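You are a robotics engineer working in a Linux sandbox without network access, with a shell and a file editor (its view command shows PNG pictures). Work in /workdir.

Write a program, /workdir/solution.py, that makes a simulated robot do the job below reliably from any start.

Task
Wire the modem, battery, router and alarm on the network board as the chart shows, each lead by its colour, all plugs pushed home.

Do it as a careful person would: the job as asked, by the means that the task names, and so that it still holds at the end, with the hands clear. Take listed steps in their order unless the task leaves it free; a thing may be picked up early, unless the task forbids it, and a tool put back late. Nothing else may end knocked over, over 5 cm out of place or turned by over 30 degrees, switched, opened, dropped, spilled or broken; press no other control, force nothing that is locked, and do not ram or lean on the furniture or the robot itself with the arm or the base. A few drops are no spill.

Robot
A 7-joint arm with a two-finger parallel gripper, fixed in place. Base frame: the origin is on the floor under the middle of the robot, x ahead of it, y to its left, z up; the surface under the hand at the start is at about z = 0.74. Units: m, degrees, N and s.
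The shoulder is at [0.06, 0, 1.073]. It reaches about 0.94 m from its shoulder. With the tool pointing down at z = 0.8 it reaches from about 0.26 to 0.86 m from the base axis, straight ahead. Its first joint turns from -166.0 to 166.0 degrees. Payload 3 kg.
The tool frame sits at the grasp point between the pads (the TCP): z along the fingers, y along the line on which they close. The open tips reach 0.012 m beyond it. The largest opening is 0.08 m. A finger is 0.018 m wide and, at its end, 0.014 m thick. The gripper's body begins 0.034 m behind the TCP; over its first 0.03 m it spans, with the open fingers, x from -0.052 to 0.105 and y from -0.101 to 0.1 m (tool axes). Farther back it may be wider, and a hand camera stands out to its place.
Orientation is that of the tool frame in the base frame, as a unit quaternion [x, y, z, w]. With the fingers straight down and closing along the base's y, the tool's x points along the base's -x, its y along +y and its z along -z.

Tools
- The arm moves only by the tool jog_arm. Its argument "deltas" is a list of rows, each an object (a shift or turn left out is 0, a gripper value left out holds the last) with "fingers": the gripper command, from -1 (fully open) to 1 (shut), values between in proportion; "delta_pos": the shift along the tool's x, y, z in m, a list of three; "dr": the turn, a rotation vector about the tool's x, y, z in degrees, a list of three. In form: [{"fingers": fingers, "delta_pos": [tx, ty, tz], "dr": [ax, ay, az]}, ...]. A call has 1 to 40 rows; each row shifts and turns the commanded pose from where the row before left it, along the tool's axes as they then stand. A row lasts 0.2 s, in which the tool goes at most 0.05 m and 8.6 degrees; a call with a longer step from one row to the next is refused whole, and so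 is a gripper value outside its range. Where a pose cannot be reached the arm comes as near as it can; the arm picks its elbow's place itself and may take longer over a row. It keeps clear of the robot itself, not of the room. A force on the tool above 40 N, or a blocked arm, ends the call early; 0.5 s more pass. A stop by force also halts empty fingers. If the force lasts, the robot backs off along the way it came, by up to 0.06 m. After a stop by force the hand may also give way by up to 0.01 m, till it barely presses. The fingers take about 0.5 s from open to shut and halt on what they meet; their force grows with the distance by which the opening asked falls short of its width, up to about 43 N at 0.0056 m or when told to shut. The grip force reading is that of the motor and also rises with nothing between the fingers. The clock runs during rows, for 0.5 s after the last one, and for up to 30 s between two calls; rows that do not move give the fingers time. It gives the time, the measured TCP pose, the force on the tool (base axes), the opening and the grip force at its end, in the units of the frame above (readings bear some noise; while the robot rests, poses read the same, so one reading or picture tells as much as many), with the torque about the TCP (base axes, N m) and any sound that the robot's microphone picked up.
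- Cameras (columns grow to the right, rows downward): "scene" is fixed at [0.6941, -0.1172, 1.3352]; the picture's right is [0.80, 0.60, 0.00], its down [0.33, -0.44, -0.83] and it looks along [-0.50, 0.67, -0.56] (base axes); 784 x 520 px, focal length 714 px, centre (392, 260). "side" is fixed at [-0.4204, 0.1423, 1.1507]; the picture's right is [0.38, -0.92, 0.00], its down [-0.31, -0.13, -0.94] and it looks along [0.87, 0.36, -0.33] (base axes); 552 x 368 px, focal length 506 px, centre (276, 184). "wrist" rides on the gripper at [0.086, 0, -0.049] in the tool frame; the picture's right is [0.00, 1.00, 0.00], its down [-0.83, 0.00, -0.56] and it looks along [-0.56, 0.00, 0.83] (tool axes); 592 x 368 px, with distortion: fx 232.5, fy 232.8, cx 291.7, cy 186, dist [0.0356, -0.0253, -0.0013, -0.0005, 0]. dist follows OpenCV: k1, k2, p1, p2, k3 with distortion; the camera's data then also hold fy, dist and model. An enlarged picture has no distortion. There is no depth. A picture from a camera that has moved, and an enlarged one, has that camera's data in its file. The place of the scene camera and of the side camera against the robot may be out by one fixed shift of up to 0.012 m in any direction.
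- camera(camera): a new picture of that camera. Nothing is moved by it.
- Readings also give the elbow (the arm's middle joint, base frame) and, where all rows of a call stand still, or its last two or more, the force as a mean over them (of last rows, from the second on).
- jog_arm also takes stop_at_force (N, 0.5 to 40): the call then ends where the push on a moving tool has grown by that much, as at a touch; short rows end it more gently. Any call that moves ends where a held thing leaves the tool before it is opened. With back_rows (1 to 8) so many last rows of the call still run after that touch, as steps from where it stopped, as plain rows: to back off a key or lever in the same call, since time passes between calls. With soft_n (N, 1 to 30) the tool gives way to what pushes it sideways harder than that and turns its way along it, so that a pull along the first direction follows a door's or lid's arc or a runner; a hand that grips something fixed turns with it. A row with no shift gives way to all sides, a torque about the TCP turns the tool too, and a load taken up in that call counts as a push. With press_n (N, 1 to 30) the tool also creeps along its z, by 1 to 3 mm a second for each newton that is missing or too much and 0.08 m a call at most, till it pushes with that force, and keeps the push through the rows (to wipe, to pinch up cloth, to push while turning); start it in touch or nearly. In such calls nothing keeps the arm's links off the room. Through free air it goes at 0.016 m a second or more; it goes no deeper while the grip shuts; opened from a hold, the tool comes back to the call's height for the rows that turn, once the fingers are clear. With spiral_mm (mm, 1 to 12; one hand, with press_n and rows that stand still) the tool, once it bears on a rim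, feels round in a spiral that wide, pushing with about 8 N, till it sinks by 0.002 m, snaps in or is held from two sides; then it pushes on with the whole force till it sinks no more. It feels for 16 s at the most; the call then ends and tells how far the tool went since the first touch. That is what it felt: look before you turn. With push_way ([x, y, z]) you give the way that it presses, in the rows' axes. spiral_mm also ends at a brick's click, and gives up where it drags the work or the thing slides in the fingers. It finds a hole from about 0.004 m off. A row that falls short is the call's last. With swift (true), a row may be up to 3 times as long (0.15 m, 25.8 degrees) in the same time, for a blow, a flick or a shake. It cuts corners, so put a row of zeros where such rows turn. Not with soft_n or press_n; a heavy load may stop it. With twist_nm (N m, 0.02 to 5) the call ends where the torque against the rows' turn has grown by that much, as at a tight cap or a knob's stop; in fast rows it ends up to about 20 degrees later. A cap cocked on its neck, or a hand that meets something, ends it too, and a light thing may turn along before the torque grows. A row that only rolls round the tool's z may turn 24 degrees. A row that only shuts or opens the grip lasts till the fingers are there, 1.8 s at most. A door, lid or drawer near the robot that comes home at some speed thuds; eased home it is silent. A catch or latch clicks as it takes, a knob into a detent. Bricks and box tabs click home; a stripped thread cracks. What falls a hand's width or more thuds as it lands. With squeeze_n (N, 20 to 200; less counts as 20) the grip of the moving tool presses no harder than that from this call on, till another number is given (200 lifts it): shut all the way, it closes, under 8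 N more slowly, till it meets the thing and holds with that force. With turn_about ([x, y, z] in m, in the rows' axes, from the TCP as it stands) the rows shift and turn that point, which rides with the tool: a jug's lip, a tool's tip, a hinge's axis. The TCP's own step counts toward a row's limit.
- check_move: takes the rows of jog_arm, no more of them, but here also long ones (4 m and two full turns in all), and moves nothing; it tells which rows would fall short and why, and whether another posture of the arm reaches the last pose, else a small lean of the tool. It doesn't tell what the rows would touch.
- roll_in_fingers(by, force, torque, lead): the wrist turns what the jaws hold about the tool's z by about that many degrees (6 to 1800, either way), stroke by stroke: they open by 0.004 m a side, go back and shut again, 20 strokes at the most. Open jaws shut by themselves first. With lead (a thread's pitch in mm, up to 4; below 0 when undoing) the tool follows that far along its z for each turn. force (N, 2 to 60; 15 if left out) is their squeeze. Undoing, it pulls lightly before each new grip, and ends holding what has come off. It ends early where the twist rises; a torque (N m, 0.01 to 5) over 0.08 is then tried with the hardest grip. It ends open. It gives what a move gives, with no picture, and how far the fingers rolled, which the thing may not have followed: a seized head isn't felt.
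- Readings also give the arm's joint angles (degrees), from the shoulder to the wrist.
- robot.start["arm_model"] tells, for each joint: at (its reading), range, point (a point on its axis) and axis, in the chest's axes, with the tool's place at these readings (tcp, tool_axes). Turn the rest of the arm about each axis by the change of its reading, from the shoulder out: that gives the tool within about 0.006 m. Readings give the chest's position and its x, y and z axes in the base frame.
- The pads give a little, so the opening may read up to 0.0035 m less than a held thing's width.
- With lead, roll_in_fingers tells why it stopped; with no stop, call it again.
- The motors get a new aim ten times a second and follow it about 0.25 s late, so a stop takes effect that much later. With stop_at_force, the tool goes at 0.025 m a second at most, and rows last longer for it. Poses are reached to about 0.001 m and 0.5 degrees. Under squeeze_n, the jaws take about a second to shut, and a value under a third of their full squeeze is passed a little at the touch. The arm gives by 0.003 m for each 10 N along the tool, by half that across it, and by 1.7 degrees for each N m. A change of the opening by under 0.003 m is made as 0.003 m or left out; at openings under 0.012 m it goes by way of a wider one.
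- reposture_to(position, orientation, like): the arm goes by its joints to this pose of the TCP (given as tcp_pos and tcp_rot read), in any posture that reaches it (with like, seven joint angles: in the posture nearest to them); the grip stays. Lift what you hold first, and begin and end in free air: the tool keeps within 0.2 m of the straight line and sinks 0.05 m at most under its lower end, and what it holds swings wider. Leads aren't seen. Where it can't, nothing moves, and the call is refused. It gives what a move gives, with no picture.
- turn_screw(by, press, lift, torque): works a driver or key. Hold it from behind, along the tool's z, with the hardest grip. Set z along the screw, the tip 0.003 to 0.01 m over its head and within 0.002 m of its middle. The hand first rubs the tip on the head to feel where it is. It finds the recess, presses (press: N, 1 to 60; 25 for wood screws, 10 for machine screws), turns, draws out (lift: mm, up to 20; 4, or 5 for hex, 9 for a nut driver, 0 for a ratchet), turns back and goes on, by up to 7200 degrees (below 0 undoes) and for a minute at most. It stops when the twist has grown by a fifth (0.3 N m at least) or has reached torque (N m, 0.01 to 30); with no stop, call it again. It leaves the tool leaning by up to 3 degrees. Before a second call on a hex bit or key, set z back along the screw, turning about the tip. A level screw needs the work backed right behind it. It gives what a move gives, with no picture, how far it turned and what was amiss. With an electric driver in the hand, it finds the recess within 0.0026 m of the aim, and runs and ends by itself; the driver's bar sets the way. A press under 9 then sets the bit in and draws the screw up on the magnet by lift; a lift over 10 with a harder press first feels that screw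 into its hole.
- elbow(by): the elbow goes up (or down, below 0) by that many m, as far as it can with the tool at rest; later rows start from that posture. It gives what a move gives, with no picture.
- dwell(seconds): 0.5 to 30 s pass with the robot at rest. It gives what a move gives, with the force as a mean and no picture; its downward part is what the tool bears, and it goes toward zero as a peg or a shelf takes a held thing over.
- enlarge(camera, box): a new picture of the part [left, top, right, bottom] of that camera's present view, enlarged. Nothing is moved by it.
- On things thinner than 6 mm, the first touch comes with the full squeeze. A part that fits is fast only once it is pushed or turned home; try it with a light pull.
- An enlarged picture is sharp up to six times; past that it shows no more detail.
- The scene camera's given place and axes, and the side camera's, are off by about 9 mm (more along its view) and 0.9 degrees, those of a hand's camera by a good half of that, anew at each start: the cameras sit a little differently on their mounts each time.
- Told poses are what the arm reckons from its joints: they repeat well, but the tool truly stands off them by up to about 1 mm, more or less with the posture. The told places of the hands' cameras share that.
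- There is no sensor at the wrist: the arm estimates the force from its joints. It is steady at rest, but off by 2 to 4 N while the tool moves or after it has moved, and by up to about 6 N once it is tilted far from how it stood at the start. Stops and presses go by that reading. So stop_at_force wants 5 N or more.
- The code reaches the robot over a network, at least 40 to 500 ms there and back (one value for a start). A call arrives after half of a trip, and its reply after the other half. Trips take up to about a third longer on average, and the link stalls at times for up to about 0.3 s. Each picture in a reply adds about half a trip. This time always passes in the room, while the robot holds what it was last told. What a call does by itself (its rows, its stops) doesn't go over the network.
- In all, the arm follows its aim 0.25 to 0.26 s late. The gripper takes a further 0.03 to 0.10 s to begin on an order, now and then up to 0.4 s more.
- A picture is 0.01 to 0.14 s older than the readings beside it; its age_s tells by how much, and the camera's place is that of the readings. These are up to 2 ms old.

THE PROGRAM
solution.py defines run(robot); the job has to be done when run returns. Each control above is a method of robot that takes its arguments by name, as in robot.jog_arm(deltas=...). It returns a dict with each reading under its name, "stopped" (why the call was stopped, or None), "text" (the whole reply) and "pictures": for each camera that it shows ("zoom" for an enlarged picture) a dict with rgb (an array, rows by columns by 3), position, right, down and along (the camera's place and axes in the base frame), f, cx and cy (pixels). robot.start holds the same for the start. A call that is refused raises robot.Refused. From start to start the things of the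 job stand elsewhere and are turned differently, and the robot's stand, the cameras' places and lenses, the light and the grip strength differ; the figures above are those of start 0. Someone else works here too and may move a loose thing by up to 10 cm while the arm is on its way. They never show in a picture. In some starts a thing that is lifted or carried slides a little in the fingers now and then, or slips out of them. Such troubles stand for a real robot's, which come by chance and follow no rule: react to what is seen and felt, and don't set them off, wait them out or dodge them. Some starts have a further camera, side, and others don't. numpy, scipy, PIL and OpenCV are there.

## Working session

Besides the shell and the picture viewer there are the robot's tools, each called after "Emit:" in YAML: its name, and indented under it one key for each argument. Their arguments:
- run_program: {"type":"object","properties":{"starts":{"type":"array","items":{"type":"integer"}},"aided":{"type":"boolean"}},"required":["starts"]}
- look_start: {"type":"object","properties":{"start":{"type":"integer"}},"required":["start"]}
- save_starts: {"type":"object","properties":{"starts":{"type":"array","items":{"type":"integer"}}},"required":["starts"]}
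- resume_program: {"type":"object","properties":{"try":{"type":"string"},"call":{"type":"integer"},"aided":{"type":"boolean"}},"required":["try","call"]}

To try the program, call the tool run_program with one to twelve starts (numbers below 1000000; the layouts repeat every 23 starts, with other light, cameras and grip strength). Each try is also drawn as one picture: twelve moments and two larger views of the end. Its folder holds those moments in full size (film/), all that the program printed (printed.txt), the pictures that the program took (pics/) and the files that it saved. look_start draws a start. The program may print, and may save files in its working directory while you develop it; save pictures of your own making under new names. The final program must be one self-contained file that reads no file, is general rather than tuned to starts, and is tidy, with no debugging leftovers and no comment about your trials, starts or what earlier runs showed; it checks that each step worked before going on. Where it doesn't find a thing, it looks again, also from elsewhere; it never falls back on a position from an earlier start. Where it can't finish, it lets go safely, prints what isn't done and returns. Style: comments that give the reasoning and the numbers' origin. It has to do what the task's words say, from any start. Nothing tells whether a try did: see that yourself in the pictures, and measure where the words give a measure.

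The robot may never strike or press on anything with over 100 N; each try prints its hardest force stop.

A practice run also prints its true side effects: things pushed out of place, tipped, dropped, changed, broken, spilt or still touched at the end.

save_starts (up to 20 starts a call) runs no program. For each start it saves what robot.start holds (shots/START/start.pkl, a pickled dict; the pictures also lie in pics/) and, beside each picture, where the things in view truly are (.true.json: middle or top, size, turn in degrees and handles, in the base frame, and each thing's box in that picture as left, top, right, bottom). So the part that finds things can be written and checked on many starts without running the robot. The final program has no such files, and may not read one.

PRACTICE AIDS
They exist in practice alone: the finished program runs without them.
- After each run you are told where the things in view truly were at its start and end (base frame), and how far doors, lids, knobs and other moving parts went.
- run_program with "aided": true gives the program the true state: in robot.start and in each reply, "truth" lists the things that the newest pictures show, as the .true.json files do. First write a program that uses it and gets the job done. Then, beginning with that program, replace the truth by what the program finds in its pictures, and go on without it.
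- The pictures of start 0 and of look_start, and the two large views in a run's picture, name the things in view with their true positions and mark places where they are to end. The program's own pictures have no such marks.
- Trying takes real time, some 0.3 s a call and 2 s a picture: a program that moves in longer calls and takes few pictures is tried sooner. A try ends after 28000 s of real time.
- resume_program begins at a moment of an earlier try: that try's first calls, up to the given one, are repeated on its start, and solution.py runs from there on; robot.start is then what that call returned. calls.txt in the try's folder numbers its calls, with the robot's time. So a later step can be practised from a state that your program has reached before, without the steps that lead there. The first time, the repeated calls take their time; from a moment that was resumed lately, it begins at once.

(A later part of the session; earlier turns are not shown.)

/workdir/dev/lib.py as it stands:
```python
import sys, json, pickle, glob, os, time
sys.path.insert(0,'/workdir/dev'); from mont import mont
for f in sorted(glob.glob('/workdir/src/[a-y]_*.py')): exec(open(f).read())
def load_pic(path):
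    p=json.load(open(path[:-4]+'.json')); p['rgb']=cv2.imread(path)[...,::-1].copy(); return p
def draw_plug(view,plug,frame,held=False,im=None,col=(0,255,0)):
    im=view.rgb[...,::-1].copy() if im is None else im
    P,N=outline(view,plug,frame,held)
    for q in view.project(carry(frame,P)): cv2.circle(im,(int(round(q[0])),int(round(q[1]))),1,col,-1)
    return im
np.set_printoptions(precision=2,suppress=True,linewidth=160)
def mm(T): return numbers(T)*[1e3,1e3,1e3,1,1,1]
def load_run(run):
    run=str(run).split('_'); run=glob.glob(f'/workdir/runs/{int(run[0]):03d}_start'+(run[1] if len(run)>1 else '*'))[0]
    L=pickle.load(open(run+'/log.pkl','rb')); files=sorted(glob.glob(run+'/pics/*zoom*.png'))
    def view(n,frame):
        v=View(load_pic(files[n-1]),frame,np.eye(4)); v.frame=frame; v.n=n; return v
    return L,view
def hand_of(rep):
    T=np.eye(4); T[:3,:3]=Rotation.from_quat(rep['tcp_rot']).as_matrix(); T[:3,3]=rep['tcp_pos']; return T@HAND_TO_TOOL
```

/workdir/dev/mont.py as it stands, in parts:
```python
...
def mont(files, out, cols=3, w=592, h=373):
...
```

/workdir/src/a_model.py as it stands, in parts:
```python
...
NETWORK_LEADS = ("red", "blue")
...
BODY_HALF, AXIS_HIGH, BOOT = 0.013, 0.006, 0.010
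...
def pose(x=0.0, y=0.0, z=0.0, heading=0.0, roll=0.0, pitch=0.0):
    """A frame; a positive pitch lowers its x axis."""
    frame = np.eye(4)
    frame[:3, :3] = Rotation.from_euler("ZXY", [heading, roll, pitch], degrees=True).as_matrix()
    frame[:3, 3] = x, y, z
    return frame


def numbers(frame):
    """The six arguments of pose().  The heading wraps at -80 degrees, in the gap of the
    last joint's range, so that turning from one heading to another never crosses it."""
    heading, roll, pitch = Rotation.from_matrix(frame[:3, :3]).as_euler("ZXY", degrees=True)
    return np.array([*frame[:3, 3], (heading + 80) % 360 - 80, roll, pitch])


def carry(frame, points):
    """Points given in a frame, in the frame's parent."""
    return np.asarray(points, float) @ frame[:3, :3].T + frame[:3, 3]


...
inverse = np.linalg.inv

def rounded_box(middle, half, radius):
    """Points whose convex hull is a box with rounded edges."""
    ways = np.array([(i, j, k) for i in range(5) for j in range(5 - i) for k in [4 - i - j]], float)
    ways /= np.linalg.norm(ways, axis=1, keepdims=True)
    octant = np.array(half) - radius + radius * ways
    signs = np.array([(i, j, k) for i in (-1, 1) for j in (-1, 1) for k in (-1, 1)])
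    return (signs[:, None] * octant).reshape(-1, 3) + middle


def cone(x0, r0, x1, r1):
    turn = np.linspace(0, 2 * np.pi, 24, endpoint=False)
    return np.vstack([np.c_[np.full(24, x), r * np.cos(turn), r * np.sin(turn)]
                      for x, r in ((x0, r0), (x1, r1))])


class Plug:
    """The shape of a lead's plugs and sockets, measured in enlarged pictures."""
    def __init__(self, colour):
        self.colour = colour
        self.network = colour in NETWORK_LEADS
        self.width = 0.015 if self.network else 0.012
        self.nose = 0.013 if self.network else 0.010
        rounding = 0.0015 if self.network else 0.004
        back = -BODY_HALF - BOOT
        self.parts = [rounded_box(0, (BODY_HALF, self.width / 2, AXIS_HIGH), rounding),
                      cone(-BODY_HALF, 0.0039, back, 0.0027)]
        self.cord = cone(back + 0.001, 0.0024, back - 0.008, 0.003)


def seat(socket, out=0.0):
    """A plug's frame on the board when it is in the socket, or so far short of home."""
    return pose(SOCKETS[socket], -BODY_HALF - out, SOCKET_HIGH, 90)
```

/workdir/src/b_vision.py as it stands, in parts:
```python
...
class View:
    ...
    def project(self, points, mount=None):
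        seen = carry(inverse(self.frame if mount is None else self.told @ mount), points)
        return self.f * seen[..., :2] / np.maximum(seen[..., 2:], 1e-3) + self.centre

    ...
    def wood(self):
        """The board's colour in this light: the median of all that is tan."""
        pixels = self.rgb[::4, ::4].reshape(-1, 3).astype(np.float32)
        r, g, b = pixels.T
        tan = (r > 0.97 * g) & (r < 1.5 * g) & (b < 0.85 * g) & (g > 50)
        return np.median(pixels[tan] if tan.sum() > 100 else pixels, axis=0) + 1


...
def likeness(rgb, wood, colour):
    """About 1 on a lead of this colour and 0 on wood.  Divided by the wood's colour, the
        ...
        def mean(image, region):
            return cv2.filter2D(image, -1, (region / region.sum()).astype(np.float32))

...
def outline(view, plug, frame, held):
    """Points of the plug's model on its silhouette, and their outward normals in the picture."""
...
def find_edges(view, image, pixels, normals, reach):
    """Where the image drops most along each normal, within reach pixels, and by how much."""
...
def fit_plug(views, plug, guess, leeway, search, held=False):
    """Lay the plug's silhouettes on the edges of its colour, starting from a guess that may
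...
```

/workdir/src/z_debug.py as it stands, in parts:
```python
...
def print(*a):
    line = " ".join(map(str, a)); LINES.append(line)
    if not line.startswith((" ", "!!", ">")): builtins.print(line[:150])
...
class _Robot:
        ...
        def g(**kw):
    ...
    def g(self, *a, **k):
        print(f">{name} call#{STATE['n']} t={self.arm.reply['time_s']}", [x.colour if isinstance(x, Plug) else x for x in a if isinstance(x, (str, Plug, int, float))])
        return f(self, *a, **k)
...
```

```bash
cd /workdir; grep -A32 "insert call.*router WAN" runs/008_start6/dbg.txt | cut -c1-250 | head -26; grep -B8 -A3 "left the tool'" runs/008_start8/dbg.txt | cut -c1-200 | head; grep -A4 "insert.*modem LAN" runs/008_start8/dbg.txt | cut -c1-250;  python3 - <<'EOF'
exec(open('/workdir/dev/lib.py').read())
ims=[]
for r,n in (('8_6',65),('8_6',67),('8_6',68),('8_8',54),('8_8',55),('8_1',64)):
    L,view=load_run(r); ims.append(view(n,np.eye(4)).rgb[...,::-1])
mont(ims,'view/a.png',3)
EOF
```

```text
>insert call#184 t=238.3 ['red', 'router WAN']
   fit pic[65] held=True [429.7 558.7 758.7  12.2  -0.1  -1.7] d=[ 0.2 -0.6 -0.6 -0.5 -0.  -2.8] q=0.89 ERR [ 0.1 -0.1 -0.3] dh 0.2 tilt 90 guessERR [-0.   0.6  0.3]
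   sockets pic[66] n=2 [248.5 594.9 751.3   1.6] d=[0.1 0.2 0.  0. ] miss 0.02 ['router WAN', 'router LAN']
   fit pic[67] held=True [328.5 534.6 777.3  91.    0.1  -7.3] d=[ 0.4 -0.7 -1.5 -0.4  0.2 -7.2] q=0.91 ERR [ 1.  -0.5 -0.7] dh 0.0 tilt 95 guessERR [0.7 0.2 0.7]
   fit pic[68] held=True [326.4 567.7 770.8  91.1   0.   -7.4] d=[ 0.5 -0.6 -1.3 -0.3  0.2 -7.3] q=0.90 ERR [ 1.2 -0.4 -0.2] dh 0.1 tilt 95 guessERR [0.8 0.2 1. ]
   jog#193 {'press_n': 8, 'spiral_mm': 4} tcp_pos: [0.3259, 0.5777, 0.779] | force: [0.4, -0.4, -0.1] | mean force: [-1.02, -7.06, 1.26] | finger_gap: 0.0139 | went: [0.0002, 0.0027, 0.0004] | stopped in row 5: it sank and bears again, or is held fro
      step [0.1 8.3 0.4] [ 0.4 -0.4 -0.1]
      step [0.1 8.3 0.4] [-0.8 -4.5  1.8]
      step [0.1 8.3 0.5] [-1.9 -8.4  2.6]
      step [0.1 8.3 0.5] [-1.8 -8.4  2.9]
      step [0.1 8.3 0.5] [ -3.  -12.7   4.6]
      step [0.1 8.4 0.5] [ -2.1 -14.1   4.6]
      step [0.1 8.5 0.5] [ -4.  -16.3   5.5]
      step [0.2 8.7 0.6] [ -5.  -20.3   6.7]
      step [0.1 8.9 0.8] [ -4.1 -21.8   7.5]
      step [0.1 9.2 0.8] [ -5.9 -23.9   8.5]
      step [0.2 9.5 0.9] [ -5.  -25.5   8.9]
      step [0.2 9.8 0.9] [ -6.8 -28.   10.1]
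      step [ 0.1 10.2  0.9] [ -6.  -29.1  10.2]
      step [ 0.1 10.4  0.9] [ -6.5 -30.6  12.4]
   jog#207 {} tcp_pos: [0.3259, 0.5809, 0.7793] | force: [-2.5, -3.2, 3.8] | finger_gap: 0.0139 | stops so far: 1, the hardest at 40 N | stopped in row 1: the force on the tool passed its limit at 40 N (the readings are from after the stop)
      step [ 0.2 11.5  0.7] [-2.6 -3.1  3.8]
      step [ 0.2 11.5  0.7] [-2.1 -5.2  5. ]
!! Setback ('the red plug has not snapped into router WAN',) call#209 pic 68
SETBACK the red plug has not snapped into router WAN
>plug_in call#211 t=270.1 ['blue', 'alarm LAN']
>insert call#150 t=227.4 ['red', 'modem LAN']
   fit pic[55] held=True [ 80.3 576.2 758.4 184.8   0.6  -1.4] d=[ 2.  -1.   0.4  1.   0.4 -1.3] q=0.51 ERR [ 1.1 -1.2 -0.6] dh 0.8 tilt 89 guessERR [-1.  -0.2 -1. ]
   jog#152 {} tcp_pos: [0.0833, 0.5765, 0.818] | force: [1.5, -0.5, -0.2] | finger_gap: 0.0 | stopped in row 6: the held thing left the tool
!! Setback ('the arm was stopped: stopped in row 6: the held thing left the tool; the commanded pose is now the measured one',) call#152 pic 55
SETBACK the arm was stopped: stopped in row 6: the held thing left the tool; the commanded pose is now the measured one
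```

View /workdir/view/a.png

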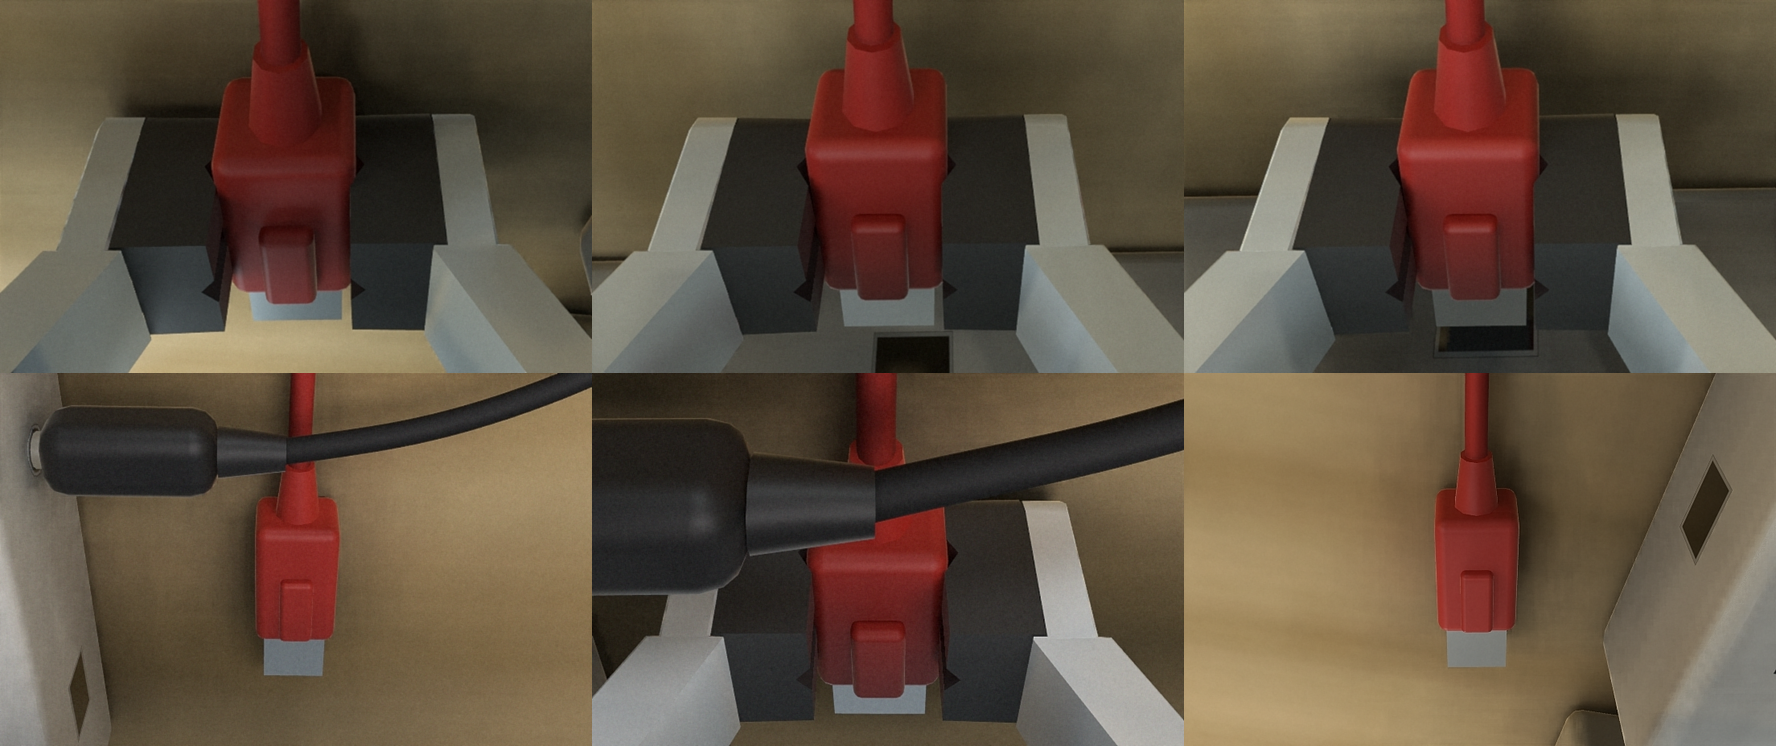

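```bash
cd /workdir; cat > dev/dims.py <<'EOF'
exec(open('dev/lib.py').read())
D=[]
for r in ('8_1','8_6','8_8','8_10'):
    L,view=load_run(r)
    for l in L:
        if l['kind']=='fit' and l['truth'] is not None and (l['held'] or len(l['views'])==2):
            t=l['truth']; net=l['colour'] in NETWORK_LEADS
            T=pose(*t['centre'],t['yaw']+90,0,90-t['tilt'])@pose(-0.0015*net)
            if np.linalg.norm(T[:3,3]-l['F'][:3,3])>0.012: continue
            D.append(dict(r=r,colour=l['colour'],held=l['held'],views=[view(*v) for v in l['views']],T=T,guess=l['guess'],F=l['F']))
def make(colour,p):
    pl=Plug(colour); Lh,W,H,rd,r0,r1,bl,cr=np.array(p)/1e3; back=-Lh-bl
    pl.parts=[rounded_box(0,(Lh,W,H),rd),cone(-Lh,r0,back,r1)]; pl.cord=cone(back+0.001,cr,back-0.008,cr); return pl
if __name__=='__main__':
  for cols,p0 in ((('white',),[13,6,6,3,3.9,2.7,10,2]),(('black',),[13,6,6,3,3.9,2.7,10,2]),(('red','blue'),[13,7.5,6,1.5,3.9,2.7,10,2.2])):
    S=[d for d in D if d['colour'] in cols][::2 if len(cols)==1 else 3]
    p=np.array(p0,float)
    for it in range(3):
        A=np.zeros((7,7)); b=np.zeros(7); res=[]
        for d in S:
            pl=make(d['colour'],p); F,q=fit_plug(d['views'],pl,d['T'],(0.5,1,0.5,1,2,0.5),0.0015,d['held'])
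            J=[];g=[]
            for v in d['views']:
                im=cv2.GaussianBlur(likeness(v.rgb,v.wood(),pl.colour),(0,0),0.8); pm=v.f/carry(inverse(v.frame),F[:3,3])[2]/1e3
                P,N=outline(v,pl,F,d['held']); E,s=find_edges(v,im,v.project(carry(F,P)),N,0.7*pm); ok=s>0.12; E=E[ok]
                def dist(pl,F):
                    rings=[cv2.convexHull(v.project(carry(F,part)).astype(np.float32)) for part in pl.parts]
                    return np.array([max(cv2.pointPolygonTest(r,(float(e[0]),float(e[1])),True) for r in rings) for e in E])/pm
                g0=dist(pl,F); cols_=[(dist(make(pl.colour,p+0.05*np.eye(8)[k]),F)-g0)/0.05 for k in range(7)]
                cols_+=[(dist(pl,F@pose(*(0.05*np.eye(6)[k]*[1e-3,1e-3,1e-3,1,1,1])))-g0)/0.05 for k in range(6)]
                J.append(np.array(cols_).T); g.append(g0)
            J=np.vstack(J); g=np.concatenate(g); w=1/(1+(g/0.2)**2)/0.3**2; res+=list(g)
            Hh=(J.T*w)@J; hb=(J.T*w)@g; pr=np.array([.5,1,.5,1,2,.5])**-2.; x0=mm(inverse(d['T'])@F)
            Hh[7:,7:]+=np.diag(pr); hb[7:]+=pr*x0
            K=Hh[:7,7:]@np.linalg.inv(Hh[7:,7:]); A+=Hh[:7,:7]-K@Hh[7:,:7]; b+=hb[:7]-K@hb[7:]
        p[:7]-=np.linalg.solve(A+np.eye(7),b); print(cols,len(S),p,np.median(abs(np.array(res))))
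EOF
python3 dev/dims.py
```

```text
('white',) 20 [12.99  5.92  6.    3.6   3.92  2.75  9.74  2.  ] 0.17113429158262322
('white',) 20 [13.07  5.9   5.98  3.83  3.92  2.75  9.84  2.  ] 0.09554490578702625
('white',) 20 [13.13  5.9   5.97  3.91  3.93  2.75  9.85  2.  ] 0.07244311838927837
('black',) 20 [12.73  5.8   6.12  3.03  3.91  2.57 10.17  2.  ] 0.22106652168973762
('black',) 20 [12.49  5.7   6.24  3.2   3.84  2.52 10.62  2.  ] 0.17206499149549542
('black',) 20 [12.38  5.68  6.22  3.4   3.8   2.48 11.14  2.  ] 0.12074256112728707
('red', 'blue') 23 [12.95  7.41  6.25  1.73  3.83  2.68 10.19  2.2 ] 0.08386963701013908
('red', 'blue') 23 [12.92  7.4   6.34  1.83  3.83  2.68 10.25  2.2 ] 0.056120215376942305
('red', 'blue') 23 [12.91  7.4   6.37  1.87  3.84  2.67 10.28  2.2 ] 0.05402312313744117
```

```bash
cd /workdir; python3 - <<'EOF'
s=open('src/a_model.py').read()
a=s.index("        rounding = 0.0015"); b=s.index("def seat")
s=s[:a]+'''        self.axis = 0.0065 if self.network else 0.006  # over the body's underside
        rounding = 0.002 if self.network else 0.004
        back = -BODY_HALF - BOOT
        self.parts = [rounded_box((BODY_HALF, self.width / 2, self.axis), rounding),
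                      cone(-BODY_HALF, 0.0039, back, 0.0027)]
        self.cord = cone(back + 0.001, 0.002, back - 0.008, 0.002)


'''+s[b:]
s=s.replace("def rounded_box(middle, half, radius):","def rounded_box(half, radius):").replace(".reshape(-1, 3) + middle",".reshape(-1, 3)")
open('src/a_model.py','w').write(s)
s=open('dev/dims.py').read().replace("rounded_box(0,","rounded_box(")
open('dev/dims.py','w').write(s)
EOF
cat > dev/held.py <<'EOF'
src=open('dev/dims.py').read().split("if __name__")[0]; exec(src)
def evaluate(fn,show=None):
    ims=[]
    for c in ('black','white','red','blue'):
        E=[]
        for d in D:
            if d['colour']==c and d['held']:
                F,q=fn(d); e=mm(inverse(d['T'])@F); nose=carry(inverse(d['T'])@F,(0.024,0,0))[2]*1e3; E.append([e[0],e[1],e[2],e[5],nose,q])
                if c==show:
                    im=draw_plug(d['views'][0],Plug(c),F,True)[:,146:446].copy(); cv2.putText(im,'%.1f %.1f %.1f'%(e[0],e[2],e[5]),(4,20),0,0.7,(0,0,255),2); ims.append(im)
        E=np.array(E); print(c,len(E),'mean',E.mean(0),'std',E.std(0),'max',abs(E).max(0))
    if ims: mont(ims[:18],'view/a.png',6,300,373)
if __name__=='__main__':
    evaluate(lambda d: fit_plug(d['views'],Plug(d['colour']),d['guess'],(1.5,1,1.5,1,1,6),0.003,True),sys.argv[1])
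EOF
python3 dev/held.py black
```

```text
black 32 mean [ 2.91 -0.64 -1.74 -1.59 -1.08  0.9 ] std [1.82 0.97 1.39 3.12 0.72 0.07] max [5.32 2.34 3.58 5.84 2.66 1.  ]
white 32 mean [ 1.   -0.41 -0.33 -1.58  0.33  0.93] std [0.68 0.97 0.75 0.95 0.65 0.06] max [3.03 2.09 1.7  3.7  1.67 1.  ]
red 20 mean [ 0.8   0.06 -0.4   0.57 -0.64  0.84] std [0.76 0.94 0.46 2.3  1.25 0.11] max [3.3  1.55 1.18 7.35 4.24 0.91]
blue 32 mean [ 0.7  -0.31 -0.29  0.07 -0.32  0.88] std [0.68 1.03 1.15 1.53 1.68 0.05] max [1.85 2.3  5.49 8.04 8.84 0.93]
```

View /workdir/view/a.png

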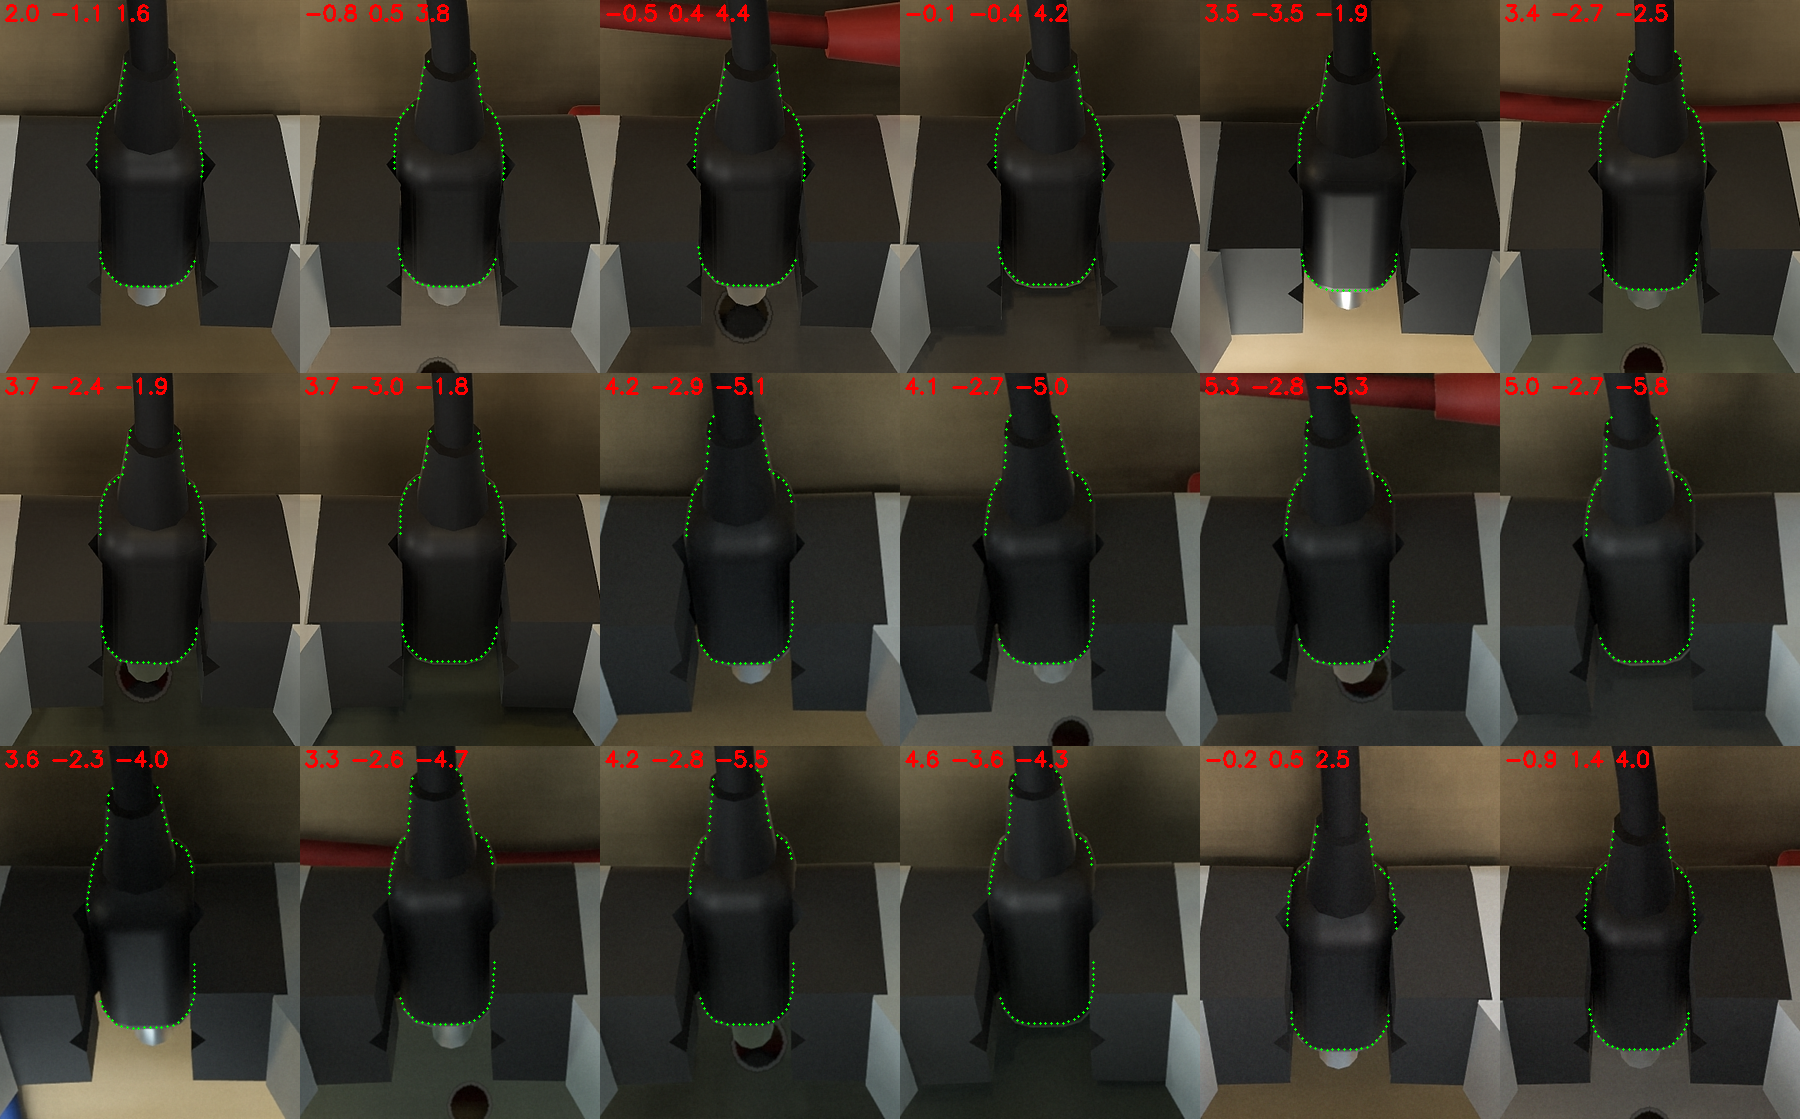

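```bash
cd /workdir; cat > dev/held2.py <<'EOF'
exec(open('dev/held.py').read().split("\nif __name__=='__main__':\n    evaluate")[0])
D[:]=[d for d in D if d['held']]
# group: first picture of each grip is the reference
ref=None
for d in D:
    if d['T'][2,3]<0.762: ref=d
    d['ref']=ref
D[:]=[d for d in D if d['ref'] is not d and d['q'] is not None] if False else D
allD=list(D); D[:]=[d for d in allD if d['ref'] is not d and abs(numbers(d['T'])[2]-0.7735)>0.002]
print(len(D))
for name,lee in (('loose',(1.5,1,1.5,1,1,6)),('tight',(0.3,1,0.3,1,1,3)),('tighter',(0.1,1,0.1,1,1,1.5))):
    def single(d):
        return fit_plug(d['views'],Plug(d['colour']),d['guess'],lee,0.003,True)
    def diff(d):
        F0,_=single(d['ref']); F,q=single(d)
        return F@inverse(inverse(d['ref']['guess'])@F0),q
    print(name); evaluate(single); print(name,'diff'); evaluate(diff)
print('none'); evaluate(lambda d:(d['guess'],1))
EOF
python3 dev/held2.py
```

```text
36
loose
black 10 mean [ 2.27 -0.8  -1.17 -0.95 -0.77  0.9 ] std [2.04 1.02 1.4  3.45 0.51 0.06] max [4.84 1.89 2.72 5.02 1.64 0.98]
white 10 mean [ 1.01 -0.41 -0.31 -1.55  0.34  0.95] std [0.95 1.27 0.76 1.09 0.58 0.05] max [3.03 2.09 1.55 2.98 1.4  1.  ]
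red 6 mean [ 0.71  0.05 -0.22 -0.27 -0.11  0.9 ] std [0.18 0.98 0.46 0.47 0.52 0.01] max [1.04 1.53 0.86 0.92 0.96 0.91]
blue 10 mean [ 0.83 -0.6  -0.66  0.68 -0.94  0.86] std [0.48 0.98 1.73 2.49 2.71 0.07] max [1.47 2.3  5.49 8.04 8.84 0.92]
loose diff
black 10 mean [-0.46 -0.15  0.61  2.48 -0.43  0.9 ] std [1.68 0.46 1.23 1.18 0.96 0.06] max [2.83 0.65 2.22 4.25 2.07 0.98]
white 10 mean [0.01 0.05 0.71 0.92 0.32 0.95] std [0.83 0.72 1.59 0.86 1.59 0.05] max [1.49 1.08 3.67 2.86 3.3  1.  ]
red 6 mean [-0.34  0.29 -0.03 -1.87  0.75  0.9 ] std [1.26 0.55 0.86 2.97 1.32 0.01] max [2.8  1.07 1.66 6.22 3.4  0.91]
blue 10 mean [-0.44 -0.19 -0.33  1.59 -1.    0.86] std [1.19 0.43 2.31 3.02 3.31 0.07] max [ 2.47  0.79  6.12 10.23 10.38  0.92]
tight
black 10 mean [ 0.61 -0.7   0.13  1.97 -0.7   0.89] std [0.71 1.06 0.66 1.25 0.48 0.06] max [1.73 1.93 1.16 3.75 1.52 0.98]
white 10 mean [ 0.27 -0.36  0.43 -1.42  1.03  0.92] std [0.58 1.33 1.12 2.97 2.19 0.06] max [1.01 2.07 3.38 9.8  7.46 1.  ]
red 6 mean [ 0.49  0.03 -0.04  0.06 -0.07  0.89] std [0.29 1.03 0.4  0.44 0.5  0.02] max [0.95 1.54 0.76 0.71 0.94 0.91]
blue 10 mean [ 0.16 -0.61 -0.13  0.68 -0.41  0.84] std [0.77 1.01 1.31 3.85 2.81 0.11] max [ 1.84  2.33  3.27 10.46  7.62  0.9 ]
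tight diff
black 10 mean [ 0.21 -0.14  0.16  1.65 -0.53  0.89] std [0.97 0.47 1.24 1.13 0.99 0.06] max [2.27 0.75 2.57 3.6  2.11 0.98]
white 10 mean [ 0.18  0.04  0.75 -0.39  0.91  0.92] std [0.63 0.69 2.03 3.05 3.15 0.06] max [1.23 1.05 5.69 9.33 9.59 1.  ]
red 6 mean [ 0.17  0.27 -0.02 -0.71  0.27  0.89] std [0.54 0.61 0.49 3.05 1.43 0.02] max [0.87 1.06 0.85 7.32 3.1  0.91]
blue 10 mean [-0.65 -0.2  -0.09  1.12 -0.55  0.84] std [1.63 0.47 2.15 3.74 3.57 0.11] max [ 4.55  0.96  4.77 11.43  9.52  0.9 ]
tighter
black 10 mean [ 0.35 -0.7   0.23  1.65 -0.46  0.82] std [0.8  1.06 0.85 4.91 1.55 0.1 ] max [ 1.73  2.    1.81 10.82  3.86  0.98]
white 10 mean [ 0.26 -0.29  0.66 -1.33  1.22  0.86] std [0.54 1.28 1.39 3.1  2.04 0.11] max [1.07 2.05 3.62 7.74 6.85 1.  ]
red 6 mean [ 0.24  0.08  0.19  0.57 -0.05  0.89] std [0.3  0.99 0.45 0.31 0.47 0.  ] max [0.68 1.55 0.7  1.18 0.91 0.9 ]
blue 10 mean [-0.2  -0.64  0.15 -0.52  0.36  0.73] std [1.05 1.04 1.33 3.53 1.93 0.18] max [2.13 2.51 2.92 6.17 3.83 0.89]
tighter diff
black 10 mean [ 0.25 -0.13  0.14  1.49 -0.49  0.82] std [0.93 0.47 1.25 1.91 1.1  0.1 ] max [2.1  0.79 2.43 3.77 2.3  0.98]
white 10 mean [0.24 0.11 0.64 0.45 0.45 0.86] std [0.59 0.65 1.56 5.   1.94 0.11] max [ 1.19  1.06  3.91 11.67  4.12  1.  ]
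red 6 mean [0.19 0.3  0.19 0.37 0.03 0.89] std [0.38 0.55 0.59 2.01 1.13 0.  ] max [0.62 1.05 0.93 4.03 2.19 0.9 ]
blue 10 mean [-0.36 -0.17  0.06  0.16 -0.01  0.73] std [1.16 0.56 1.51 2.57 1.37 0.18] max [2.22 1.24 2.98 6.11 3.   0.89]
none
black 10 mean [ 0.3  -0.08  0.21  2.03 -0.64  1.  ] std [0.93 0.53 1.23 1.27 0.99 0.  ] max [2.13 0.81 2.49 4.87 2.12 1.  ]
white 10 mean [0.16 0.05 0.55 0.75 0.23 1.  ] std [0.66 0.68 1.65 0.58 1.67 0.  ] max [1.29 1.13 3.95 1.69 3.49 1.  ]
red 6 mean [ 0.29  0.29  0.33  2.64 -0.77  1.  ] std [0.41 0.52 0.72 1.73 0.5  0.  ] max [0.81 1.1  1.2  4.96 1.29 1.  ]
blue 10 mean [-0.32 -0.13  0.16  1.15 -0.32  1.  ] std [1.16 0.44 1.47 1.06 1.26 0.  ] max [2.32 0.98 3.08 3.06 2.23 1.  ]
```

```bash
cd /workdir; cat > dev/held3.py <<'EOF'
exec(open('dev/held.py').read().split("\nif __name__=='__main__':\n    evaluate")[0])
ims=[]
for d in D:
    if not d['held']: continue
    F,q=fit_plug(d['views'],Plug(d['colour']),d['guess'],(0.4,1,0.4,1,1,3),0.003,True)
    e=mm(inverse(d['T'])@F); g=mm(inverse(d['T'])@d['guess']); nose=carry(inverse(d['T'])@F,(0.024,0,0))[2]*1e3
    if abs(nose)>2 or abs(g[2])>2.2:
        print(d['r'],d['views'][0].n,d['colour'],'err',e,'guess err',g,round(q,2))
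        im=draw_plug(d['views'][0],Plug(d['colour']),F,True); im=draw_plug(d['views'][0],Plug(d['colour']),d['T'],True,im,(0,255,255))[:,146:446].copy(); cv2.putText(im,d['r']+' %d'%d['views'][0].n,(4,20),0,0.7,(0,0,255),2); ims.append(im)
mont(ims[:12],'view/a.png',6,300,373)
EOF
python3 dev/held3.py
```

```text
8_1 19 black err [-0.26 -0.47 -0.34  0.79 -0.09  4.31] guess err [-0.72  0.06 -0.86  0.19 -0.16  1.17] 0.83
8_1 25 black err [ 1.09 -0.34 -1.82  0.44  0.23  1.48] guess err [ 0.15 -0.09 -2.05  0.02 -0.11  2.4 ] 0.9
8_1 29 black err [ 1.45  0.22 -1.4   0.56  0.58  1.48] guess err [ 0.32  0.58 -1.65  0.22 -0.17  1.72] 0.95
8_8 25 black err [ 1.42 -1.56  0.94  0.71  0.    1.38] guess err [ 1.68 -0.24  2.62  0.91 -0.1   3.01] 0.97
8_8 28 black err [ 1.96 -1.93  0.89  0.06  0.28  1.92] guess err [ 2.13 -0.41  2.49  0.24  0.11  2.9 ] 0.97
8_8 45 white err [-0.16 -1.37  1.49  0.61 -0.19 -0.39] guess err [ 1.08 -0.13  3.68  0.02 -0.02  0.22] 0.92
8_8 47 white err [-0.98 -1.99  0.88  0.17 -0.57  0.72] guess err [ 0.38 -0.78  3.17 -0.08 -0.03  1.02] 0.97
8_8 48 white err [-0.06 -2.1   1.64  0.    0.06  0.5 ] guess err [ 1.09 -0.7   3.95 -0.    0.06  1.1 ] 0.98
8_8 49 white err [ 0.01 -1.54  1.22  0.04  1.39  0.47] guess err [ 1.22 -0.19  3.46 -0.11  1.22  1.03] 0.98
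8_8 66 blue err [ 1.   -1.21  0.67  0.05 -0.78  0.05] guess err [ 1.86  0.29  2.8  -0.46  0.02  2.51] 0.9
8_8 68 blue err [ 0.27 -2.31  0.85  0.63 -0.81 -0.04] guess err [ 1.48 -0.98  3.08  0.25  0.22  2.01] 0.91
8_8 69 blue err [ 0.01 -1.03  0.24  0.72 -0.55 -0.15] guess err [1.02 0.25 2.49 0.25 0.22 2.01] 0.92
8_8 70 blue err [ 0.51 -1.75  1.08  0.38  0.92  0.54] guess err [ 1.19 -0.44  3.    0.12  0.51  2.75] 0.87
8_8 79 blue err [-1.39 -1.86 -3.6   0.09 -0.97 10.23] guess err [-1.74 -0.52 -1.67  0.24  0.07  0.93] 0.57
8_10 55 red err [ 1.37  0.95  0.21 -0.44  0.2   9.21] guess err [ 0.22  0.55  0.44 -0.16  0.23  1.44] 0.64
```

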